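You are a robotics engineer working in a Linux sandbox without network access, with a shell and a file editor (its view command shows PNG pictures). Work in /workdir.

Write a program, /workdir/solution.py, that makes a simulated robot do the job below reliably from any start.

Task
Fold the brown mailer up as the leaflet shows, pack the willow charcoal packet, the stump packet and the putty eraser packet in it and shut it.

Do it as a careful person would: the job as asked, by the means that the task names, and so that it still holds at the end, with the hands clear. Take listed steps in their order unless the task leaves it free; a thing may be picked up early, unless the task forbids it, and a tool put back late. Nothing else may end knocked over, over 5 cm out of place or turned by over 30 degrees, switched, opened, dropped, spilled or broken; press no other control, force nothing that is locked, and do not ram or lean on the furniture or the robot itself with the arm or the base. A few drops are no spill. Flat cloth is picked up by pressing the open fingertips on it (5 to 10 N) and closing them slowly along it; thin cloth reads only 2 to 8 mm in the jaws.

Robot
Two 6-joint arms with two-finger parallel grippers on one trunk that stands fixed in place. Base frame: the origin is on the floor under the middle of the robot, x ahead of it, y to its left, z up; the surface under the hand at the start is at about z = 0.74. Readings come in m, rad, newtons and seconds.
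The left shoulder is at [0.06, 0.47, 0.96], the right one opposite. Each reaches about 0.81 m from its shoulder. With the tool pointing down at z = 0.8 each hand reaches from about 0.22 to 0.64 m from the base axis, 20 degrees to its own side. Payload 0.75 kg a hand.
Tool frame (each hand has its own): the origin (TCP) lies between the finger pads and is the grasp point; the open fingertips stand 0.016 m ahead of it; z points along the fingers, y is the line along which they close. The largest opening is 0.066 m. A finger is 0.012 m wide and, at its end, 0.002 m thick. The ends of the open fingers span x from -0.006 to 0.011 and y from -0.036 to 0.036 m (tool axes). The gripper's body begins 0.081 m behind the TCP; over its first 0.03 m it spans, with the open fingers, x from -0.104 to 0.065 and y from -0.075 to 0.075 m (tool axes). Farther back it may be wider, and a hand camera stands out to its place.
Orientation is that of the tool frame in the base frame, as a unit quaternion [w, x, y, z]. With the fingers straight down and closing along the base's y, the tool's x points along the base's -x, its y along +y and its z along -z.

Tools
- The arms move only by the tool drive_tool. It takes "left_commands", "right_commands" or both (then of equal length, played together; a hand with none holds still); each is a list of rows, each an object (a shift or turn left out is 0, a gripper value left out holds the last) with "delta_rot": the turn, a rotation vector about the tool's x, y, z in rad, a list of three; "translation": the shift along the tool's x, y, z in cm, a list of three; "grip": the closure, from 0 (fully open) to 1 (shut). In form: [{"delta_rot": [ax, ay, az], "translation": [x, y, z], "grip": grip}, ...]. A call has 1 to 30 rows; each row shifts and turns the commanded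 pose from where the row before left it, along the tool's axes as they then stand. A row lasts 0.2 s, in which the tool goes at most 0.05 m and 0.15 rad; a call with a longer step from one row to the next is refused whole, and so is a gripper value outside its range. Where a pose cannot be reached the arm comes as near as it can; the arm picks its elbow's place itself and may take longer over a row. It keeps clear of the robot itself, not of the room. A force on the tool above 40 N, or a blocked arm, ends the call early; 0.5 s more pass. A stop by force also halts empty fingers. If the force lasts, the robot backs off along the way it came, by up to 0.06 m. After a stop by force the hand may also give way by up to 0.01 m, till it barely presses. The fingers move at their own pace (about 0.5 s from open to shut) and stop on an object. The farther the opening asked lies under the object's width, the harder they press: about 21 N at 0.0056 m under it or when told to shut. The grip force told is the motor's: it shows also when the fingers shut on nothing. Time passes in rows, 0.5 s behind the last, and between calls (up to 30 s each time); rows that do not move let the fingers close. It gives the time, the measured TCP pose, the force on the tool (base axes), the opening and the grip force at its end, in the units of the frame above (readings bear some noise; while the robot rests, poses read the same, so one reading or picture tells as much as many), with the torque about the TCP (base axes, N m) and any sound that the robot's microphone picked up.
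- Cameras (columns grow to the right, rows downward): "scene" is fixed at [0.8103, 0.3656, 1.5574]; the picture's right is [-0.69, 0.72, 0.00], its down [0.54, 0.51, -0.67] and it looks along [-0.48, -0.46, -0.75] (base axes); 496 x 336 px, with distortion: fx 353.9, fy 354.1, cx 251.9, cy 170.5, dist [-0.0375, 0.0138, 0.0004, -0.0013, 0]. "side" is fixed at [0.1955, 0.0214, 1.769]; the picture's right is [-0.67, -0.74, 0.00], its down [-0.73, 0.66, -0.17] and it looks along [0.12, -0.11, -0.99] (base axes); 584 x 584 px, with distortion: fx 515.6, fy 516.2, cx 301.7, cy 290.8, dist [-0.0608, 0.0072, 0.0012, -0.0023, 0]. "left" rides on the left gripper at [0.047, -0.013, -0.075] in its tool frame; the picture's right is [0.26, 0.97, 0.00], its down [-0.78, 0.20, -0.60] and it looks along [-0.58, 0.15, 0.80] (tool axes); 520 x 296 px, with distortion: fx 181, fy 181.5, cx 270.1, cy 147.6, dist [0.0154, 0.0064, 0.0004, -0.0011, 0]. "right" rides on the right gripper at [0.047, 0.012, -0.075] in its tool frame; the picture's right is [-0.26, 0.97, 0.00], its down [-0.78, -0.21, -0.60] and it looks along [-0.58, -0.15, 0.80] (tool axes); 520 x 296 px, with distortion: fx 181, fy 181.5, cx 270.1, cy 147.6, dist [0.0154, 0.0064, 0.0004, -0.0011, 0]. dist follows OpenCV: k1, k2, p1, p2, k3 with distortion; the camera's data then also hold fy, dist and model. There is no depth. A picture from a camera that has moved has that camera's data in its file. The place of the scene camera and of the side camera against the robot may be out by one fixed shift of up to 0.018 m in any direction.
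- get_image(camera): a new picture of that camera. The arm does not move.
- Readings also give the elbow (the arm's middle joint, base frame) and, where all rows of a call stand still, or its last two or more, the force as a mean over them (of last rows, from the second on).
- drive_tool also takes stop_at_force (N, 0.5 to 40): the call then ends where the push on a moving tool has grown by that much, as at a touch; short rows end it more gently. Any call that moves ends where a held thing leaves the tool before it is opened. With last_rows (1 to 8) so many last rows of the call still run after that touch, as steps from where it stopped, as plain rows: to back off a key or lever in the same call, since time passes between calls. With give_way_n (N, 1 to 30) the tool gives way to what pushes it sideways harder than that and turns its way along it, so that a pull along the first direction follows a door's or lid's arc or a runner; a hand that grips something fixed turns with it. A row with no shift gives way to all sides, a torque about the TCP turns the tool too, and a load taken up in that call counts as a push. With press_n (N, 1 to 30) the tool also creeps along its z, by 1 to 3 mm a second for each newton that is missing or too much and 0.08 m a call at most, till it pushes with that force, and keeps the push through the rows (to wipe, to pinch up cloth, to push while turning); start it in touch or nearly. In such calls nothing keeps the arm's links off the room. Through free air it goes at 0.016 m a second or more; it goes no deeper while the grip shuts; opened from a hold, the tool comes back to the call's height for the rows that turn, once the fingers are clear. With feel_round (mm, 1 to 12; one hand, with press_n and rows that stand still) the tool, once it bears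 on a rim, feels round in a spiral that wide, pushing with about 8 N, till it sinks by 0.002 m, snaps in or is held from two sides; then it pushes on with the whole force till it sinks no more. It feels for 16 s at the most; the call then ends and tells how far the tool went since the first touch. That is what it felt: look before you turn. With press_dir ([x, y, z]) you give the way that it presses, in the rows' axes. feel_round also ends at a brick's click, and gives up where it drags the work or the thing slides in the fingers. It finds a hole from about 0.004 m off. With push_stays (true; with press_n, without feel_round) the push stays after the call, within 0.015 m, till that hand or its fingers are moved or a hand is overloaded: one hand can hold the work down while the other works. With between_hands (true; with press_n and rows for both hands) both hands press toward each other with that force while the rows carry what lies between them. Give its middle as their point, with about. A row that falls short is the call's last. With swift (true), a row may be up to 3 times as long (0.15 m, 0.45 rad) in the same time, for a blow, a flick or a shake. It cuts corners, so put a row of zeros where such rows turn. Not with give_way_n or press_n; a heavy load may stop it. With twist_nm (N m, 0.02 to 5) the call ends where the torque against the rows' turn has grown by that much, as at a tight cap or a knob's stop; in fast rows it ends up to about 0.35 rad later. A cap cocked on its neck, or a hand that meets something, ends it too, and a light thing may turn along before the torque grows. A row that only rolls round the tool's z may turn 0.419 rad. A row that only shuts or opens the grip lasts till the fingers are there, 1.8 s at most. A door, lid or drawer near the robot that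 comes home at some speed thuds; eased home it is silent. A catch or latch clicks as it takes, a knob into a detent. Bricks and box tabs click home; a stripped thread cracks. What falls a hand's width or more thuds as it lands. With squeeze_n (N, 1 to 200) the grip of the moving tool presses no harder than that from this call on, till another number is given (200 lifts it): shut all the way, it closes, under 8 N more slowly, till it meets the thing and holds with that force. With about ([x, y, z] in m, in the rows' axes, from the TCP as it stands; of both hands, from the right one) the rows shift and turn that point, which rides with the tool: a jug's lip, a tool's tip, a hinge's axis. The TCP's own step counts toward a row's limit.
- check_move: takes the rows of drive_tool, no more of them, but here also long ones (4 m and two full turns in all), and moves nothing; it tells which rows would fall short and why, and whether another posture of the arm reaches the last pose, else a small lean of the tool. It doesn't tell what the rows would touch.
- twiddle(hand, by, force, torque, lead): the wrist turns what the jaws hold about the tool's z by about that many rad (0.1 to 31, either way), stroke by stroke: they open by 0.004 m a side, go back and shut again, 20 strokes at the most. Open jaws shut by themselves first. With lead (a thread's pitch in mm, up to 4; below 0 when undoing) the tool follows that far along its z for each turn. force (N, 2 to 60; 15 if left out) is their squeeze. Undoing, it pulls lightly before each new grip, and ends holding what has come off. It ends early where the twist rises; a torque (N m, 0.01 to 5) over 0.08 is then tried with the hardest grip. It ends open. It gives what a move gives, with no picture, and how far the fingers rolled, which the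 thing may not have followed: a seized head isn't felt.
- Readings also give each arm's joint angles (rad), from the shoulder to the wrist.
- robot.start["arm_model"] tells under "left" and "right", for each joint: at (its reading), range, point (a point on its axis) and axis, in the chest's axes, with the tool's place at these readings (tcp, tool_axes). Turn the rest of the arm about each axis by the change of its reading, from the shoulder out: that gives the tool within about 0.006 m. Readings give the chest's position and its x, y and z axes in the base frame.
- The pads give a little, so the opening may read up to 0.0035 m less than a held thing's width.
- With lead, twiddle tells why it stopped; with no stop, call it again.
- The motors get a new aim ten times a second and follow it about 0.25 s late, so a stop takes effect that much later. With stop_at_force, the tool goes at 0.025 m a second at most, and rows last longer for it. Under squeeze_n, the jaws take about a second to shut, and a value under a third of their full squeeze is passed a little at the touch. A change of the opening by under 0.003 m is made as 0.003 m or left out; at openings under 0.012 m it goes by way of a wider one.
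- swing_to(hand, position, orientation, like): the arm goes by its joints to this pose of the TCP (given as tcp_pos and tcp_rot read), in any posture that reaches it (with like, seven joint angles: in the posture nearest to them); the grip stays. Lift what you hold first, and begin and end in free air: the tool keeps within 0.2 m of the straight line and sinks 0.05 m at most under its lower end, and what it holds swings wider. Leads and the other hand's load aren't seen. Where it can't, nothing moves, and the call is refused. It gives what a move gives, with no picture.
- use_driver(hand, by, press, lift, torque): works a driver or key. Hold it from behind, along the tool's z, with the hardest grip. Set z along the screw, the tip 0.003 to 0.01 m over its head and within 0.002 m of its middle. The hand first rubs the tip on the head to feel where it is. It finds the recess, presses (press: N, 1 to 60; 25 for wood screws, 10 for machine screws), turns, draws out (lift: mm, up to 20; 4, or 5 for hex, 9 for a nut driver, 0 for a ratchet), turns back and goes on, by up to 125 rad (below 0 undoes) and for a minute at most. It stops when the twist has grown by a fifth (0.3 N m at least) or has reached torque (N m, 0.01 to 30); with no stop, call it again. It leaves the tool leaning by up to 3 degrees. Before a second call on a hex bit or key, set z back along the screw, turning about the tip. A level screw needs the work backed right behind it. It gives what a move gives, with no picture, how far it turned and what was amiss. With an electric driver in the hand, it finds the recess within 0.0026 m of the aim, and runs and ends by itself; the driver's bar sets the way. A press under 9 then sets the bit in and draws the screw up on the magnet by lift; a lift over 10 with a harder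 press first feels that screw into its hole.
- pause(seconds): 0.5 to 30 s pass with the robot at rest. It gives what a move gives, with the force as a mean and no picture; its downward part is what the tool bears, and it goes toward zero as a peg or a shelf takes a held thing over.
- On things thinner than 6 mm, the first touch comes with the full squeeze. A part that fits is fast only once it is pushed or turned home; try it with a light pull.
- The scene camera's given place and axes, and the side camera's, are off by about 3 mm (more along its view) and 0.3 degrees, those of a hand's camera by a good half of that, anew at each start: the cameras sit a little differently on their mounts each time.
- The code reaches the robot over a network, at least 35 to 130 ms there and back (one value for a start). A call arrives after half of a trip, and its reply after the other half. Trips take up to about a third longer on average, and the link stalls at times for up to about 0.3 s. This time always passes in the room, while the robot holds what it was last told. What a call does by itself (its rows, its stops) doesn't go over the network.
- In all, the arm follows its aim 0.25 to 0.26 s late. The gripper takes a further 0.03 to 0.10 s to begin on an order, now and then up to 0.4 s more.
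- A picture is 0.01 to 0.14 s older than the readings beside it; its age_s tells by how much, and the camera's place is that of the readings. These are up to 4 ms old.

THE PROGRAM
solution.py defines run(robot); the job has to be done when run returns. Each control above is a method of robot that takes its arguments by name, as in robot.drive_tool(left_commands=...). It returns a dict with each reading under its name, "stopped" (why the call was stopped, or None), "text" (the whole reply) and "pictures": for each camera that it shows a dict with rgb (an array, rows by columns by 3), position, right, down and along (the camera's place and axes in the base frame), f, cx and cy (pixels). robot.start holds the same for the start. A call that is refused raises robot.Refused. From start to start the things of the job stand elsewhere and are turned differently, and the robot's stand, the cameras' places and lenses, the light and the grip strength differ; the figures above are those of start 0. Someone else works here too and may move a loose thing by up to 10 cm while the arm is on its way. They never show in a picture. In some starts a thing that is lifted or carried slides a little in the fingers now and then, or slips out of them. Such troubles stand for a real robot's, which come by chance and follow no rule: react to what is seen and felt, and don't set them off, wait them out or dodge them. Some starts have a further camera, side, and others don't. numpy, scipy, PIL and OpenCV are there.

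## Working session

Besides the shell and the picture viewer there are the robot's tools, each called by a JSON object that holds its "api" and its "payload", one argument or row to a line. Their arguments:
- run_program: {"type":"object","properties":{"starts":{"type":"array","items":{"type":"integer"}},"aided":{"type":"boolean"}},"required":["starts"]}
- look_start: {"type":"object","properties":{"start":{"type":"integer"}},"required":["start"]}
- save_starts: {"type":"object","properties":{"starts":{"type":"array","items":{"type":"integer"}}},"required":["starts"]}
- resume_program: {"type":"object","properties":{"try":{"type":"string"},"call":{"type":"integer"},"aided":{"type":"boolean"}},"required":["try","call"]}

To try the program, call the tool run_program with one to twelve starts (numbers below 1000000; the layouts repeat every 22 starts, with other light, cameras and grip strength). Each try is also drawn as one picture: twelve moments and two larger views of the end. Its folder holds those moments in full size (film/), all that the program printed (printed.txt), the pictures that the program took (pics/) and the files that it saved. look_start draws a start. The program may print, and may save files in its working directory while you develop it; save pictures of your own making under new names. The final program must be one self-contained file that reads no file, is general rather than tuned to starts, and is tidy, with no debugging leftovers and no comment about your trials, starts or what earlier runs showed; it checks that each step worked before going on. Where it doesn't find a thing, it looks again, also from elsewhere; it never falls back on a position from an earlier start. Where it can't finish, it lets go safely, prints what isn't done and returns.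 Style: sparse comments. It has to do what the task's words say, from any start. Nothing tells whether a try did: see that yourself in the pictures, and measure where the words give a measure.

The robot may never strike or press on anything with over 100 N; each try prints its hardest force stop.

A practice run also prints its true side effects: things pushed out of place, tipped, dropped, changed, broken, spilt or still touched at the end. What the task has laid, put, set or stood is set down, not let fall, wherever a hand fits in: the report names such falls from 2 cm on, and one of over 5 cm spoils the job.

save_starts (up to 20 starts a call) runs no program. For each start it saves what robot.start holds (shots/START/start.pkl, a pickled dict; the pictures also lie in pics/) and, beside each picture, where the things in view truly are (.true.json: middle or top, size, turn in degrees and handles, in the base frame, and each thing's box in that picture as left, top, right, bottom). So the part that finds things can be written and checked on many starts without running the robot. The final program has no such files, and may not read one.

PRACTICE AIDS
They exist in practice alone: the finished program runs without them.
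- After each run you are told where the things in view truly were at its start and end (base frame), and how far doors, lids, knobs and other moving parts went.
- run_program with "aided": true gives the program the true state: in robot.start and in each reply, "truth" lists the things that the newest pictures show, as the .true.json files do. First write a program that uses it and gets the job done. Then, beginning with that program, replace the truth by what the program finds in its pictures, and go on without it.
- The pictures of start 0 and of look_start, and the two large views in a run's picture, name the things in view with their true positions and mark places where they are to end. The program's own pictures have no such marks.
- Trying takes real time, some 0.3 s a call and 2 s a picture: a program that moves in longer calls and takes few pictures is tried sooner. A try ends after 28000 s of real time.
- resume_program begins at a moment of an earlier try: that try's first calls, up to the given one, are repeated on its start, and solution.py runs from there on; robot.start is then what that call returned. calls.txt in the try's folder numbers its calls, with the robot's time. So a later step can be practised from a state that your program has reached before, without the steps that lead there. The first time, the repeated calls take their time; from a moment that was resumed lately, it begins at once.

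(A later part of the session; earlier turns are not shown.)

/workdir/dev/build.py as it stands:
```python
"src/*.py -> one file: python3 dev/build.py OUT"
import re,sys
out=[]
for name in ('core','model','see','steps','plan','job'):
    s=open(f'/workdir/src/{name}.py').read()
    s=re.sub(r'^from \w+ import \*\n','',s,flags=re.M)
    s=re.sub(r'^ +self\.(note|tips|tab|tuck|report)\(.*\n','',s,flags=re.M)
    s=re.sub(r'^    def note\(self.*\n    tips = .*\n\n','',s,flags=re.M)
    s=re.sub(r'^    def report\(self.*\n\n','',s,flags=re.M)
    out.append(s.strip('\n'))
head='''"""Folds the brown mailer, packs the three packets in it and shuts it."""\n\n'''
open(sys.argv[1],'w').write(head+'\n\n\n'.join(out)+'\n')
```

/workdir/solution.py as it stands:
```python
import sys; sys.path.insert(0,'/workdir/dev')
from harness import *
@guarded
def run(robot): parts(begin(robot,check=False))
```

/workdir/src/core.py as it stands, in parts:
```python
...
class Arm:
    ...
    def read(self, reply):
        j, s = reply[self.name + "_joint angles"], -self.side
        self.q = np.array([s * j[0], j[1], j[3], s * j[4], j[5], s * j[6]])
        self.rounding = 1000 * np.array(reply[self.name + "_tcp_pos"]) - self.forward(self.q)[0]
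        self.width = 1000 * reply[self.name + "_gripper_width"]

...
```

View /workdir/v/ends.png

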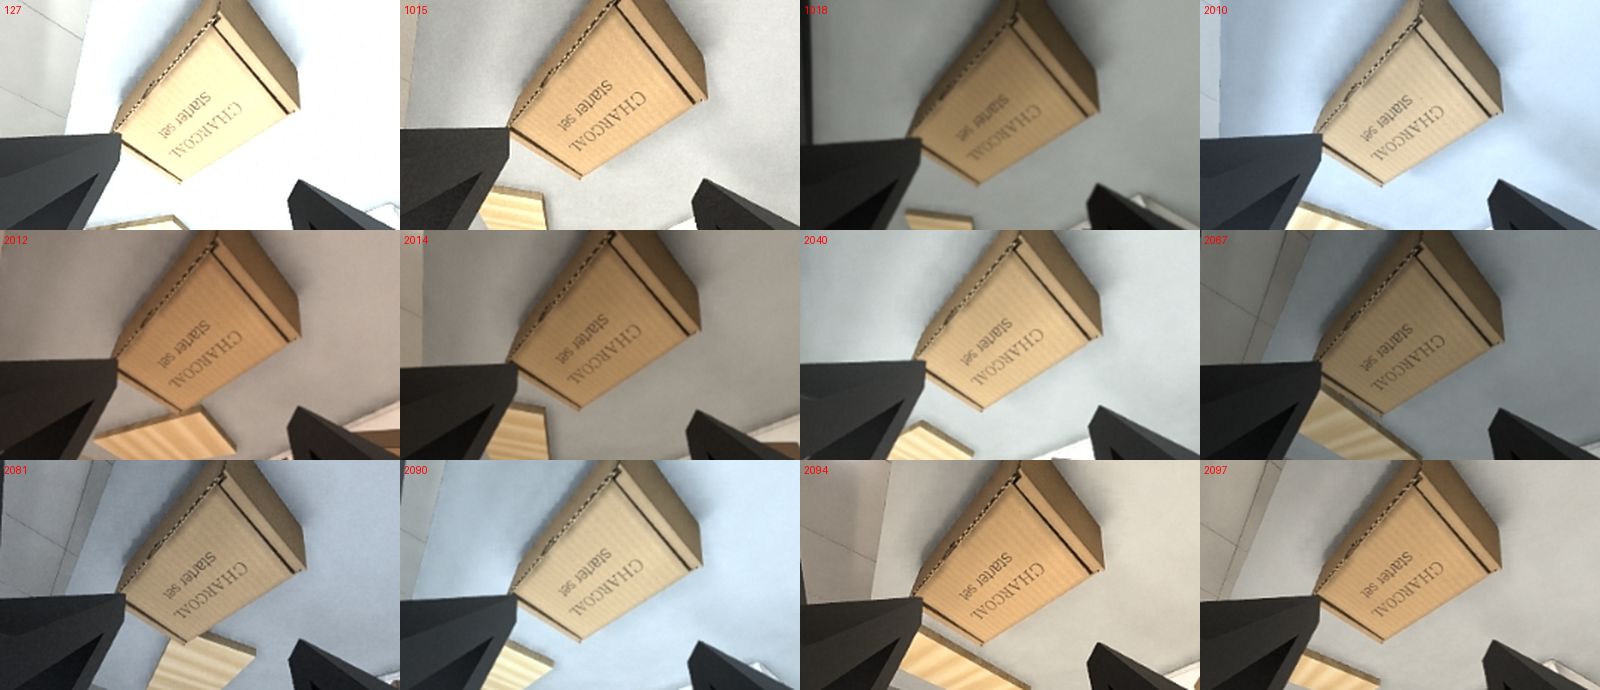

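```bash
cd /workdir && python3 dev/build.py solution.py && wc -l solution.py && python3 -c "import ast;ast.parse(open('solution.py').read());print('ok')" && grep -nE "note\(|tips\(|report\(|truth|open\(|np\.save|imwrite|pickle|start [0-9]|run [0-9]" solution.py | head -20; cp solution.py old/solution_110.py
```

```text
1679 solution.py
ok
```

```bash
cd /workdir && sed -n 1,620p solution.py
```

```text
"""Folds the brown mailer, packs the three packets in it and shuts it."""

from contextlib import suppress
from functools import partial

import cv2
import numpy as np
from scipy.ndimage import gaussian_filter, map_coordinates
from scipy.optimize import least_squares, minimize
from scipy.spatial import ConvexHull, cKDTree
from scipy.spatial.transform import Rotation

# Lengths are in mm, angles in degrees, except joint angles (rad).
TABLE = 740.0
UP = np.array([0.0, 0.0, 1.0])
OPEN = 66.0
FINGERTIP = np.array([4.0, 0.0, 16.0])
UPPER_ARM, ELBOW_SKEW, FOREARM, HAND = 305.85, 0.19595, 300.0, 199.7
FLANGE = np.array([[0.0, 0, 1], [0, 1, 0], [-1, 0, 0]])


class Trouble(Exception):
    pass


def turn(vector):
    return Rotation.from_rotvec(vector).as_matrix()


def turn_of(matrix):
    return Rotation.from_matrix(matrix).as_rotvec()


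def spin(axis, angle):
    c, s, i, j = np.cos(angle), np.sin(angle), (axis + 1) % 3, (axis + 2) % 3
    R = np.zeros(np.shape(angle) + (3, 3))
    R[..., axis, axis], R[..., i, i], R[..., j, j], R[..., j, i], R[..., i, j] = 1, c, c, s, -s
    return R


rx, ry, rz = (partial(spin, axis) for axis in range(3))


def cos(degrees):
    return np.cos(np.radians(degrees))


def sin(degrees):
    return np.sin(np.radians(degrees))


def wrap(degrees, period=360):
    return (degrees + period / 2) % period - period / 2


def length(vectors):
    return np.linalg.norm(vectors, axis=-1)


def apply(R, vectors):
    return (R @ vectors[..., None])[..., 0]


def grid(*axes):
    return np.stack(np.meshgrid(*axes, indexing="ij"), -1).reshape(-1, len(axes))


def block(*spans, step=25):
    return grid(*[np.linspace(a, b, 2 + int((b - a) / step)) for a, b in spans])


def cuboid(size, place, level):
    """The corners of a block at place (x, y, yaw) that lies level mm over the table."""
    return grid(*np.outer(size, [-0.5, 0.5])) @ rz(-np.radians(place[2])) + [place[0], place[1], TABLE + level + size[2] / 2]


def lean(azimuth, tilt, roll=0, skew=0):
    """Fingers tilted from straight down toward azimuth, and by skew to its left; roll 0 has the camera below."""
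    azimuth, tilt, roll, skew = np.radians([azimuth, tilt, roll, skew])
    return rz(azimuth) @ ry(-tilt) @ rx(skew) @ np.diag([-1.0, 1, -1]) @ rz(roll)


def toward(R, way):
    """The unit vector along the jaws' line that points most nearly along way."""
    return R[:, 1] * np.sign(R[:, 1] @ way)


def fingers(opening):
    """Points on the two fingers, in the tool's axes from the point between the fingertips."""
    sections = ((0, -7, 7, 0, 2), (25, -14, 14, 2, 14), (50, -21, 20, 3, 28), (75, -28, 27, 5, 30))
    return [np.array([(x, s * (opening / 2 + y), -back) for back, x0, x1, y0, y1 in sections
                      for x in (x0, x1) for y in (y0, y1)]) for s in (1, -1)]


class Arm:
    """One arm, with its calibration. A pose is the point between the fingertips and the tool's orientation."""

    def __init__(self, robot, name):
        self.robot, self.name, self.other = robot, name, None
        self.side = s = 1 if name == "left" else -1
        self.shoulder = np.array([60.0, 470.0 * s, 960.0])
        self.body = [block((-39, 21), (-75, 75), (-130, -97)), block((-36, 28), (-36, 36), (-230, -130), step=40),
                     block((-114, -59), (-25, 25), (-165, -100)), block((26, 61), (-13 * s - 18, -13 * s + 18), (-118, -88))]
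        self.offsets, self.shift, self.mount = np.zeros(6), np.zeros(3), np.zeros(6)
        self.opening, self.holds, self.raised, self.clicks = OPEN, None, 0, 0
        self.heading, self.pressing, self.load, self.greys = np.zeros(6), False, np.zeros((0, 3)), []
        self.read(robot.start)
        self.sync()

    def read(self, reply):
        j, s = reply[self.name + "_joint angles"], -self.side
        self.q = np.array([s * j[0], j[1], j[3], s * j[4], j[5], s * j[6]])
        self.rounding = 1000 * np.array(reply[self.name + "_tcp_pos"]) - self.forward(self.q)[0]
        self.width = 1000 * reply[self.name + "_gripper_width"]

    def call(self, control, **arguments):
        try:
            reply = getattr(self.robot, control)(**arguments)
        except self.robot.Refused as refusal:
            raise Trouble(f"{control} was refused: {refusal}")
        if "left_tcp_pos" in reply:
            self.read(reply)
            self.other.read(reply)
        self.clicks += "click" in reply["text"]
        return reply

    def sync(self):
        self.q_aim, self.bias = self.q.copy(), np.zeros(6)
        self.q_sent = self.q + self.lag(self.q)

    def anchor(self):
        """After a move through free air: takes up what is left between the hand and its aim."""
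        self.q_aim, self.bias = self.q.copy(), self.q_sent - self.q - self.lag(self.q)

    def links(self, q):
        """The elbow, the wrist and the tool's orientation."""
        q = np.asarray(q).T
        upper = rz(q[0]) @ ry(q[1])
        fore = upper @ ry(q[2] - np.pi / 2)
        elbow = self.shoulder + upper @ ry(ELBOW_SKEW)[:, 2] * UPPER_ARM
        return elbow, elbow + fore[..., 0] * FOREARM, fore @ rx(q[3]) @ ry(q[4]) @ rx(q[5]) @ FLANGE

    def hand(self, opening):
        return np.vstack([*self.body, *fingers(opening), self.load])

    def cloud(self, q, opening):
        """Points on the hand and along the forearm, and how far the arm stands out round each."""
        (p, R), (elbow, wrist, _), hand = self.pose(q), self.links(q + self.offsets), self.hand(opening)
        forearm = np.linspace(elbow, wrist, 7, axis=-2) + self.shift
        points = np.concatenate([hand @ np.swapaxes(R, -1, -2) + p[..., None, :], forearm], -2)
        return points, np.r_[np.zeros(len(hand)), np.full(7, 38)]

    def forward(self, q):
        _, wrist, R = self.links(q)
        return wrist + R[..., 2] * HAND, R

    def pose(self, q):
        p, R = self.forward(q + self.offsets)
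        return p + self.shift + R @ FINGERTIP, R

    def now(self):
        p, R = self.pose(self.q)
        return p + self.rounding, R

    def aim(self):
        return self.pose(self.q_aim)

    def solve(self, p, R):
        """The joints for these poses, and how far they are inside the arm's limits."""
        w = p - self.shift - R @ (FINGERTIP + UP * HAND) - self.shoulder
        span = length(w)
        d = np.clip(span, 10, 605)
        q0 = np.arctan2(w[..., 1], w[..., 0])
        q1 = np.arccos(w[..., 2] / span) - ELBOW_SKEW - np.arccos((UPPER_ARM ** 2 + d * d - FOREARM ** 2) / (2 * UPPER_ARM * d))
        q2 = np.pi + ELBOW_SKEW - np.arccos((UPPER_ARM ** 2 + FOREARM ** 2 - d * d) / (2 * UPPER_ARM * FOREARM))
        M = ry(np.pi / 2 - q1 - q2) @ rz(-q0) @ R @ FLANGE.T
        q = np.stack([q0, q1, q2, np.arctan2(M[..., 1, 0], -M[..., 2, 0]), np.arccos(np.clip(M[..., 0, 0], -1, 1)),
                      np.arctan2(M[..., 0, 1], M[..., 0, 2])], -1) - self.offsets
        a = np.degrees(np.moveaxis(q, -1, 0))
        return q, np.min([599 - span, (span - 160) / 2, 3 * (69.3 - a[1]), 174 - abs(a[3]), a[4] - 7, 125 - a[4], 174 - abs(a[5])], 0)

    def joints(self, p, R):
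        q, slack = self.solve(p, R)
        if slack < 0:
            raise Trouble(f"the {self.name} arm cannot reach {np.round(p)}")
        return q

    def softness(self, p):
        """By how far the hand has to aim into the table at p to press with about 5 N."""
        return (length((p - self.shoulder)[:2]) / 240) ** 2

    def lag(self, q):
        """What friction and sag take from each joint, by the way it last went."""
        elbow, wrist = UPPER_ARM * np.sin(q[1] + ELBOW_SKEW) / 1000, FOREARM * np.sin(q[1] + q[2]) / 1000
        rising = np.array([2, 0.5 - 31 * elbow, 11 - 52 * wrist, 4.5, 2.6, 1])
        falling = np.array([-2, -14.5 - 93 * elbow, 3 - 80 * wrist, -4.5, -7.3, -1])
        return (rising + falling + self.heading * (rising - falling)) / 2000

    def rows(self, q, opening):
        """The rows that bring the joints to q: one, or up to four where one would be too long."""
        self.heading = np.clip(self.heading + (q - self.q_aim) / 0.001, -1, 1)
        if self.pressing:
            self.heading[1] = 1
        start, self.q_aim, self.q_sent = self.q_sent, q, q + self.lag(q) + self.bias
        for count in range(2, 6):
            p, R = self.forward(np.linspace(start, self.q_sent, count))
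            back = np.swapaxes(R[:-1], 1, 2)
            shifts, turns = apply(back, np.diff(p, axis=0)), turn_of(back @ R[1:])
            if length(shifts).max() < 49 and length(turns).max() < 0.148:
                break
        rows = [{"translation": (shift / 10).tolist(), "delta_rot": twist.tolist()} for shift, twist in zip(shifts, turns)]
        if opening != self.opening:
            self.opening = opening
            rows[0]["grip"] = float(np.clip(1 - opening / OPEN, 0, 1))
        return rows

    def grips(self):
        return self.opening == 0 and bool(self.holds or len(self.load))

    def drive(self, joints, opening=None, **options):
        ahead, stops = list(zip(joints, np.broadcast_to(self.opening if opening is None else opening, len(joints)))), 0
        while ahead:
            rows, sent = [], []
            while ahead and len(rows) < 27:
                sent.append(ahead.pop(0))
                rows += self.rows(*sent[-1])
            stop = self.call("drive_tool", **{self.name + "_commands": rows}, **options)["stopped"]
            (p, R), (p_aim, R_aim) = self.now(), self.aim()
            if stop or length(p - p_aim) > 25 or length(turn_of(R.T @ R_aim)) > 0.15:
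                self.sync()
                # Card that the fingers only push or guide may well part from them.
                concerned = self.other if self.other.name + " hand" in str(stop) else self
                if "left the tool" not in str(stop) or concerned.grips() or stops > 2:
                    raise Trouble(f"the {self.name} arm was held up" + (f" ({stop})" if stop else ""))
                ahead, stops = sent[np.argmin([abs(q - self.q).max() for q, _ in sent]):] + ahead, stops + 1
                self.opening = self.width

    def play(self, poses, opening=None, **options):
        """One row for each pose."""
        joints = [self.joints(*pose) for pose in poses]
        if np.abs(np.diff([self.q_aim] + joints, axis=0)).max() > 0.7:
            raise Trouble(f"the {self.name} wrist would have to flip")
        self.drive(joints, opening, **options)

    def move(self, *way, step=25.0, opening=None, **options):
        """Straight lines through the poses of way, at step mm a row."""
        (p0, R0), poses = self.aim(), []
        for p, R in way:
            twist = turn_of(R0.T @ R)
            n = int(max(1, np.ceil(length(p - p0) / step - 1e-3), np.ceil(length(twist) / 0.11)))
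            poses += [(p0 + (p - p0) * k / n, R0 @ turn(twist * k / n)) for k in range(1, n + 1)]
            p0, R0 = p, R
        self.play(poses, opening, **options)

    def arc(self, way):
        """The rows that lead through the poses of way by the joints."""
        q0, joints = self.q_aim, []
        for pose in way:
            q = self.joints(*pose)
            p, R = self.forward(np.linspace(q0, q, 21))
            pace = max(length(np.diff(p, axis=0)).max() / 36, length(turn_of(np.swapaxes(R[:-1], 1, 2) @ R[1:])).max() / 0.125)
            joints += list(np.linspace(q0, q, 1 + int(np.ceil(max(20 * pace, np.abs(q - q0).max() / 0.25, 1))))[1:])
            q0 = q
        return np.array(joints)

    def jaws(self, opening, squeeze=200, rows=3):
        self.drive([self.q_aim] * rows, opening, squeeze_n=squeeze)

    def settle(self, within=1.5, tries=2):
        """Takes out what friction has left between the hand and its aim."""
        q_aim = self.q_aim
        for _ in range(tries):
            if length(self.now()[0] - self.pose(q_aim)[0]) > within:
                self.anchor()
                self.drive([q_aim] * 2)

    def wait(self, seconds):
        for _ in range(int(np.ceil(seconds / 30))):
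            self.call("pause", seconds=seconds / np.ceil(seconds / 30))


# The blank, flat: u runs from the front wall to the lid, v to the left. Each panel has its
# parent, a point on its crease, the way in which it leaves that crease, and its outline.
CARD = 2.8


def both_halves(half):
    return half + [(u, -v) for u, v in half[::-1]]


def side_panels(name, s):
    ear = [(55, 85), (55, 133), (96, 133), (110.5, 110), (111, 85)]
    wing = [(118, 77.1), (118, 82), (125, 98), (137, 113), (150, 125), (162, 131.7), (187.7, 131.7), (207.5, 77.1)]
    return {f"{name} {panel}": (parent, (0, s * outline[0][1]), (0, s), [(u, s * v) for u, v in outline])
            for panel, parent, outline in (
                ("front ear", "front", [(-u, v) for u, v in ear]),
                ("back ear", "back", ear),
                ("wing", "lid", wing),
                ("outer", "base", [(-53, 88.3), (-53, 151.25), (53, 151.25), (53, 88.3)]),
                ("top", name + " outer", [(-51, 151.25), (-51, 158.1), (51, 158.1), (51, 151.25)]),
                ("inner", name + " top", [(-49, 158.1), (-46.5, 220), (46.5, 220), (49, 158.1)]))}


PANELS = {
    "base": (None, (0, 0), (1, 0), both_halves([(-51.5, 88.3), (51.5, 88.3)])),
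    "front": ("base", (-51.5, 0), (-1, 0), both_halves([(-115, 85), (-51.5, 85)])),
    "back": ("base", (51.5, 0), (1, 0), both_halves([(51.5, 85), (114.5, 85)])),
    "lid": ("back", (114.5, 0), (1, 0), both_halves([(114.5, 77.1), (214.3, 77.1)])),
    "tuck": ("lid", (214.3, 0), (1, 0), both_halves([(214.3, 72.3), (252, 72.3), (262, 69.6), (269, 62.3), (272, 52)])),
    **side_panels("left", 1), **side_panels("right", -1),
}
SWING = {"front": (0, 100), "back": (0, 100), "ear": (-18, 110), "outer": (0, 100), "top": (0, 100), "inner": (0, 140),
         "lid": (-60, 100), "wing": (0, 120), "tuck": (0, 120)}
CORNER = np.array([118, 226])


def chart_blank():
    """Which panel covers each mm of the blank; and points along all edges, with panel and outward normal."""
    chart, edges = np.full((394, 453), -1, np.int32), []
    for i, (_, _, _, outline) in enumerate(PANELS.values()):
        outline = np.array(outline, np.float32)
        cv2.fillPoly(chart, [np.int32(np.round(outline + CORNER)[:, ::-1])], i)
        sense = np.sign(cv2.contourArea(outline, True))
        for a, b in zip(outline, np.roll(outline, -1, 0)):
            n, along = int(length(b - a) / 5), (b - a) / length(b - a)
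            edges += [(i, *(a + (b - a) * (k + 0.5) / n), 0, sense * along[1], -sense * along[0], 0) for k in range(n)]
    edges = np.array(edges)
    return chart, edges[:, 0].astype(int), edges[:, 1:4], edges[:, 4:]


CHART, EDGE_PANEL, EDGE_POINT, EDGE_NORMAL = chart_blank()


class Mailer:
    """Where the blank's base lies and how far each crease is folded."""

    def __init__(self, x, y, yaw, angles=None):
        self.x, self.y, self.yaw = self.place = np.array([x, y, yaw], float)
        self.angles = dict.fromkeys(PANELS, 0.0) if angles is None else dict(angles)
< truncated 27 characters >adians(yaw))

    def folded(self, angles):
        return Mailer(*self.place, {**self.angles, **angles})

    def moved(self, place):
        return Mailer(*place, self.angles)

    def at(self, u, v, z=0.0):
        return np.array([self.x, self.y, TABLE]) + self.axes @ [u, v, z]

    def local(self, p):
        return (p - self.at(0, 0)) @ self.axes

    def middle(self, panel):
        return self.on(panel, *np.mean(PANELS[panel][3], axis=0))

    def lean(self, azimuth, tilt, roll=0, skew=0, side=1):
        return self.axes @ lean(side * azimuth, tilt, side * roll, side * skew)

    def frame(self, panel, known=None):
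        """(R, t): the panel's point (u, v) of the flat blank, h over its middle plane, is at R (u, v, h) + t."""
        parent, pivot, out, _ = PANELS[panel]
        if parent is None:
            return self.axes, self.at(0, 0, CARD / 2)
        R, t = known[parent] if known else self.frame(parent)
        angle, pivot = np.radians(self.angles[panel]), np.array([*pivot, 0.0])
        fold = ry(-angle * out[0]) if out[0] else rx(angle * out[1])
        return R @ fold, t + R @ (pivot - fold @ pivot)

    def frames(self):
        known = {}
        for panel in PANELS:
            known[panel] = self.frame(panel, known)
        return [np.array(part) for part in zip(*known.values())]

    def on(self, panel, u, v, h=0.0):
        R, t = self.frame(panel)
        return R @ [u, v, h] + t

    def edges(self):
        R, t = self.frames()
        return apply(R[EDGE_PANEL], EDGE_POINT) + t[EDGE_PANEL]

    def surface(self, step):
        cells = grid(*[np.arange(step // 2, n, step) for n in CHART.shape])
        panel = CHART[tuple(cells.T)]
        (R, t), cells, panel = self.frames(), cells[panel >= 0], panel[panel >= 0]
        return apply(R[panel][..., :2], cells - CORNER) + t[panel]

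    def hit(self, origin, rays):
        """The panel that each ray meets first (-1 for none), and how far along."""
        R, t = self.frames()
        start, way = (origin - t)[:, None] @ R, rays @ R
        depth = -start[..., 2] / np.where(way[..., 2] == 0, 1e-9, way[..., 2])
        cell = np.clip(start[..., :2] + depth[..., None] * way[..., :2] + CORNER + 0.5, 0, np.array(CHART.shape) - 1).astype(int)
        depth[(CHART[cell[..., 0], cell[..., 1]] != np.arange(len(R))[:, None]) | (depth <= 0)] = 1e6
        return np.where(depth.min(0) < 1e6, depth.argmin(0), -1), depth.min(0)


def spring_back(fold):
    """The angle at which a crease stays after a fold."""
    return max(0.0, 0.535 * (fold - 10.5))


def sample(image, pixels, outside=0.0):
    return map_coordinates(image, [pixels[..., 1], pixels[..., 0]], order=1, cval=outside)


class View:
    """A wrist camera's picture, without distortion and with both hands marked."""

    def __init__(self, arm, picture):
        self.arm, self.q = arm, arm.q.copy()
        self.focal = np.array([picture["f"], picture.get("fy", picture["f"])], float)
        self.centre = np.array([picture["cx"], picture["cy"]], float)
        K = np.array([[self.focal[0], 0, self.centre[0]], [0, self.focal[1], self.centre[1]], [0, 0, 1]])
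        rgb, lens = np.asarray(picture["rgb"], np.float32), np.array(picture.get("dist", np.zeros(5)), float)
        rgb, framed = cv2.undistort(rgb, K, lens), cv2.undistort(np.ones_like(rgb[..., 0]), K, lens)
        self.colour = np.log(gaussian_filter(rgb, (0.7, 0.7, 0)) + 10)
        self.warmth, self.light = self.colour[..., 0] - self.colour[..., 2], self.colour.mean(2)
        # By what factor overexposure in red and green has shrunk the differences in colour.
        self.glare = 1 + gaussian_filter(np.clip((rgb[..., :2] - 246) / 6, 0, 1) @ [0.9, 3], 2)
        p, R = arm.forward(self.q)
        axes = Rotation.from_matrix(np.array([picture["right"], picture["down"], picture["along"]]).T).as_matrix()
        self.mount = (1000 * np.array(picture["position"]) - p) @ R, R.T @ axes
        self.free = self.without_hands(np.uint8(framed > 0.99))
        plain = (self.free > 0) & (self.warmth <= np.percentile(self.warmth[self.free > 0], 45))
        arm.greys.append(np.median((self.colour - self.light[..., None])[plain], axis=0))
        grey = np.median(arm.greys, axis=0)
        self.tint, self.brown = np.moveaxis(self.colour - grey, 2, 0), self.warmth * self.glare - grey[0] + grey[2]
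        self.card = np.clip((self.brown - 0.19) / 0.07, -1, 1) * self.free
        self.spots = 4 * np.argwhere(self.free[::4, ::4])[:, ::-1]

    def camera(self, nudge=np.zeros(6)):
        arm = self.arm
        p, R = arm.forward(self.q + arm.offsets)
        R_camera = R @ self.mount[1] @ turn(np.radians(arm.mount[3:] + nudge[3:]))
        return p + arm.shift + R @ (self.mount[0] + arm.mount[:3]) + nudge[:3], R_camera

    def project(self, points, camera=None):
        p, R = camera or self.camera()
        x = (points - p) @ R
        return x[..., :2] / np.maximum(x[..., 2:], 1) * self.focal + self.centre

    def rays(self, pixels, camera):
        return np.c_[(pixels - self.centre) / self.focal, np.ones(len(pixels))] @ camera[1].T

    def without_hands(self, free):
        camera, other = self.camera(), self.arm.other
        for arm, parts in ((self.arm, fingers(self.arm.width)), (other, fingers(other.width) + other.body)):
            p, R = arm.now()
            for part in parts:
                points = part @ R.T + p
                points = points[(points - camera[0]) @ camera[1][:, 2] > 12]
                if len(points) > 2:
                    cv2.fillConvexPoly(free, cv2.convexHull(np.int32(self.project(points, camera))), 0)
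        return cv2.erode(free, np.ones((5, 5)), borderValue=0).astype(np.float32)

    def likeness(self, colour):
        """From -1 where a pixel surely has another colour to 1 where it has this one."""
        red, green, blue = self.tint
        dark, neutral = np.percentile(self.light[self.free > 0], 75) - self.light, (0.25 - abs(red - blue)) / 0.1
        maps = {"yellow": (2 * green - red - blue - 0.33) / 0.1, "blue": (blue - red - 0.3) / 0.2,
                "black": np.minimum((dark - 0.5) / 0.15, neutral)}
        maps["board"] = np.max([*maps.values(), (self.brown - 0.15) / 0.07], 0)
        maps["grey"] = np.minimum((dark - 0.25) / 0.15, neutral)
        image = np.float32(np.where(self.free, np.clip(maps[colour], -1, 1), -1))
        lettering = int(12 * self.focal[0] / (self.camera()[0][2] - TABLE - 30)) | 1
        return cv2.morphologyEx(image, cv2.MORPH_CLOSE, np.ones((lettering, lettering))) * self.free

    def heights(self, box):
        """For each pixel, how high over the table it meets the mailer; negative where it doesn't."""
        camera, (rows, columns) = self.camera(), self.free.shape
        rays = self.rays(grid(np.arange(0.5, rows, 2), np.arange(0.5, columns, 2))[:, ::-1], camera)
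        panel, depth = box.hit(camera[0], rays)
        heights = np.where(panel < 0, -10, camera[0][2] + depth * rays[:, 2] - TABLE).reshape(rows // 2, -1)
        return cv2.dilate(cv2.resize(heights, (columns, rows), interpolation=cv2.INTER_NEAREST), np.ones((3, 3)))


def search(views, maps, points, weights, places):
    """The place (x, y, yaw) at which a pattern of points best agrees with the maps, and its score."""
    scores = np.zeros(len(places))
    for i in range(0, len(places), 2000):
        some = places[i:i + 2000]
        world = points @ rz(-np.radians(some[:, 2])) + np.c_[some[:, :2], np.full(len(some), TABLE)][:, None]
        for view, image in zip(views, maps):
            pixels = np.clip(view.project(world) + 0.5, 0, np.array(image.shape[::-1]) - 1).astype(int)
            scores[i:i + 2000] += image[pixels[..., 1], pixels[..., 0]] @ weights
    return places[scores.argmax()], scores.max()


def around(place, reach, step, turn_reach, turn_step):
    shifts = np.arange(-reach, reach + step / 2, step)
    return place + grid(shifts, shifts, np.arange(-turn_reach, turn_reach + turn_step / 2, turn_step))


def find_box(views, box, reach, turn_reach):
    points, maps = box.local(box.surface(18)), [view.card for view in views]
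    place = search(views, maps, points, np.ones(len(points)), around(box.place, reach, 14, turn_reach, 6))[0]
    return box.moved(search(views, maps, points, np.ones(len(points)), around(place, 12, 4, 6, 2))[0])


class Outline:
    """The mailer's edges that a view should show."""

    def __init__(self, view, box, camera):
        self.view = view
        R, t = box.frames()
        faces, R = R[:, :, 2], R[EDGE_PANEL]
        points, outward, face = apply(R, EDGE_POINT) + t[EDGE_PANEL], apply(R, EDGE_NORMAL), R[:, :, 2]
        pixels = view.project(points, camera)
        along = view.project(points + np.cross(face, outward), camera) - pixels
        normals = along[:, ::-1] * [1, -1] / np.maximum(length(along), 1e-6)[:, None]

        def across(way):
            return np.sign(((view.project(points + way, camera) - pixels) * normals).sum(1))[:, None]

        normals = normals * across(outward)
        inside = box.hit(camera[0], view.rays(pixels - 2 * normals, camera))[0]
        beyond, depth = box.hit(camera[0], view.rays(pixels + 3 * normals, camera))
        flush = (abs((faces[beyond] * face).sum(1)) > cos(25)) & (abs(depth - (points - camera[0]) @ camera[1][:, 2]) < 10)
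        shown = (inside == EDGE_PANEL) & ((beyond < 0) | ~flush) & (sample(view.free, pixels) > 0.99)
        self.panel, self.local = EDGE_PANEL[shown], (EDGE_POINT + across(face) * UP * CARD / 2)[shown]
        self.normals, self.outer, self.span = normals[shown], beyond[shown] < 0, length(along[shown])
        self.pixels = view.project(self.points(box), camera)

    def points(self, box):
        R, t = box.frames()
        return apply(R[self.panel], self.local) + t[self.panel]

    def match(self, reach):
        """For each edge point, how far along its normal the picture has an edge, and how clear that is (0 to 1)."""
        steps = np.arange(-reach - 1.5, reach + 1.6, 0.5)
        line = self.pixels[:, None] + steps[:, None] * self.normals[:, None]
        warmth, light, free = (sample(image, line) for image in (self.view.warmth, self.view.light, self.view.free))
        contrast = np.where(self.outer[:, None], (warmth[:, :-4] - warmth[:, 4:]) / 0.16, abs(light[:, :-4] - light[:, 4:]) / 0.25)
        contrast *= (free[:, :-4] * free[:, 4:] > 0.99) * sample(self.view.glare, self.pixels - 3 * self.normals)[:, None]
        steps, i = steps[2:-2], np.arange(len(line))
        peaks = (contrast[:, 1:-1] >= contrast[:, :-2]) & (contrast[:, 1:-1] > contrast[:, 2:])
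        k = 1 + (peaks * np.minimum(contrast[:, 1:-1], 1.5) * np.exp(-0.5 * (steps[1:-1] / reach) ** 2)).argmax(1)
        before, at, after = contrast[i, k - 1], contrast[i, k], contrast[i, k + 1]
        fine = np.clip((after - before) / (4 * at - 2 * before - 2 * after + 1e-9), -0.5, 0.5)
        return steps[k] + fine / 2, peaks[i, k - 1] * np.clip(2 * at - 0.6, 0, 1)


def fit(views, box, spread, place=(8, 8, 4), nudge=(0.4, 0.08), reaches=(12, 8, 5, 3, 2.5)):
    """Fits the mailer to the edges in the views. The numbers tell how far off the angles, the place and each camera may be."""
    names = list(spread)
    sigma = np.r_[place, list(spread.values()), np.tile(np.repeat(nudge, 3), len(views))]
    x, n = np.zeros(len(sigma)), 3 + len(names)

    def state(x):
        angles = {name: box.angles[name] + change for name, change in zip(names, x[3:])}
        return box.moved(box.place + x[:3]).folded(angles), [v.camera(d) for v, d in zip(views, x[n:].reshape(-1, 6))]

    def drawn(x):
        model, cameras = state(x)
        return np.concatenate([(o.view.project(o.points(model), c) * o.normals).sum(1) for o, c in zip(outlines, cameras)])

    for reach in reaches:
        model, cameras = state(x)
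        outlines = [Outline(view, model, camera) for view, camera in zip(views, cameras)]
        matches = [outline.match(reach) for outline in outlines]
        offsets, clear = np.concatenate(matches, axis=1)
        trust = clear * np.concatenate([np.where(o.outer, 1, 0.4) * np.minimum(o.span / 0.6, 1) for o in outlines])
        here = drawn(x)
        J = np.array([(drawn(x + step) - here) / 0.05 for step in 0.05 * np.eye(len(x))]).T
        change = np.zeros(len(x))
        for scale in (reach / 2, reach / 3, reach / 4, reach / 4):
            weights = trust / (1 + ((J @ change - offsets) / scale) ** 2) / max(1, reach / 3) ** 2
            H = J.T @ (J * weights[:, None]) + np.diag(sigma ** -2.0)
            change = np.linalg.solve(H, J.T @ (weights * offsets) - x / sigma ** 2)
        x = x + change
    good = (abs(J @ change - offsets) < 1.2) & (clear > 0)
    outer = np.concatenate([o.outer for o in outlines])
    for outline, (offsets, clear) in zip(outlines, matches):
        outline.seen, outline.clear = outline.pixels + offsets[:, None] * outline.normals, clear
    model = state(x)[0]
    model.agreement = good[outer].sum() / (outer.sum() + 20)
    model.doubt = dict(zip(names, np.sqrt(np.diag(np.linalg.inv(H)))[3:]))
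    return model, outlines


def calibrate(arms, outlines, box):
    """Fits joint offsets, shoulder shifts, camera mounts and the place of the flat blank to all its outlines so far."""
    sigma = np.r_[np.radians([1.5, 1, 1, 4, 4, 4]), 10, 10, 4, 1.6, 1.6, 1.6, 0.16, 0.16, 0.16]
    points = [box.local(outline.points(box)) for outline in outlines]

    def errors(x):
        for arm, values in zip(arms, x[3:].reshape(2, -1) * sigma):
            arm.offsets, arm.shift, arm.mount = np.split(values, [6, 9])
        model = box.moved(x[:3])
        return [((o.view.project(p @ model.axes.T + model.at(0, 0)) - o.seen) * o.normals).sum(1)[o.clear > 0.5]
                for o, p in zip(outlines, points)]

    def cost(x):
        e = np.concatenate(errors(x))
        return np.r_[e / (1 + (e / 0.7) ** 2) ** 0.25, x[3:]]

    x = np.concatenate([box.place] + [np.r_[arm.offsets, arm.shift, arm.mount] / sigma for arm in arms])
    x = least_squares(cost, x, method="lm", max_nfev=12 * len(x)).x
    return box.moved(x[:3]), max(np.median(abs(e)) for e in errors(x))


def evidence(views, box):
    """How well this state of the mailer explains the brown areas and the edges in the views."""
    score = 0
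    for view in views:
        camera = view.camera()
        covered = box.hit(camera[0], view.rays(view.spots, camera))[0] >= 0
        outline = Outline(view, box, camera)
        offsets, clear = outline.match(3)
        score += 2 * view.card[view.spots[covered, 1], view.spots[covered, 0]].sum()
        score += 5 * outline.span @ (clear * np.exp(-(offsets / 2.5) ** 2) - 0.35)
    return score


def locate(views, box, loose, fixed, reach):
    """The mailer within reach of box as the views show it; the loose creases may be at any angle, the fixed ones stay."""
    spread = {name: 3 for name, angle in box.angles.items() if abs(angle) > 3 and name not in fixed} | dict.fromkeys(loose, 6)
```

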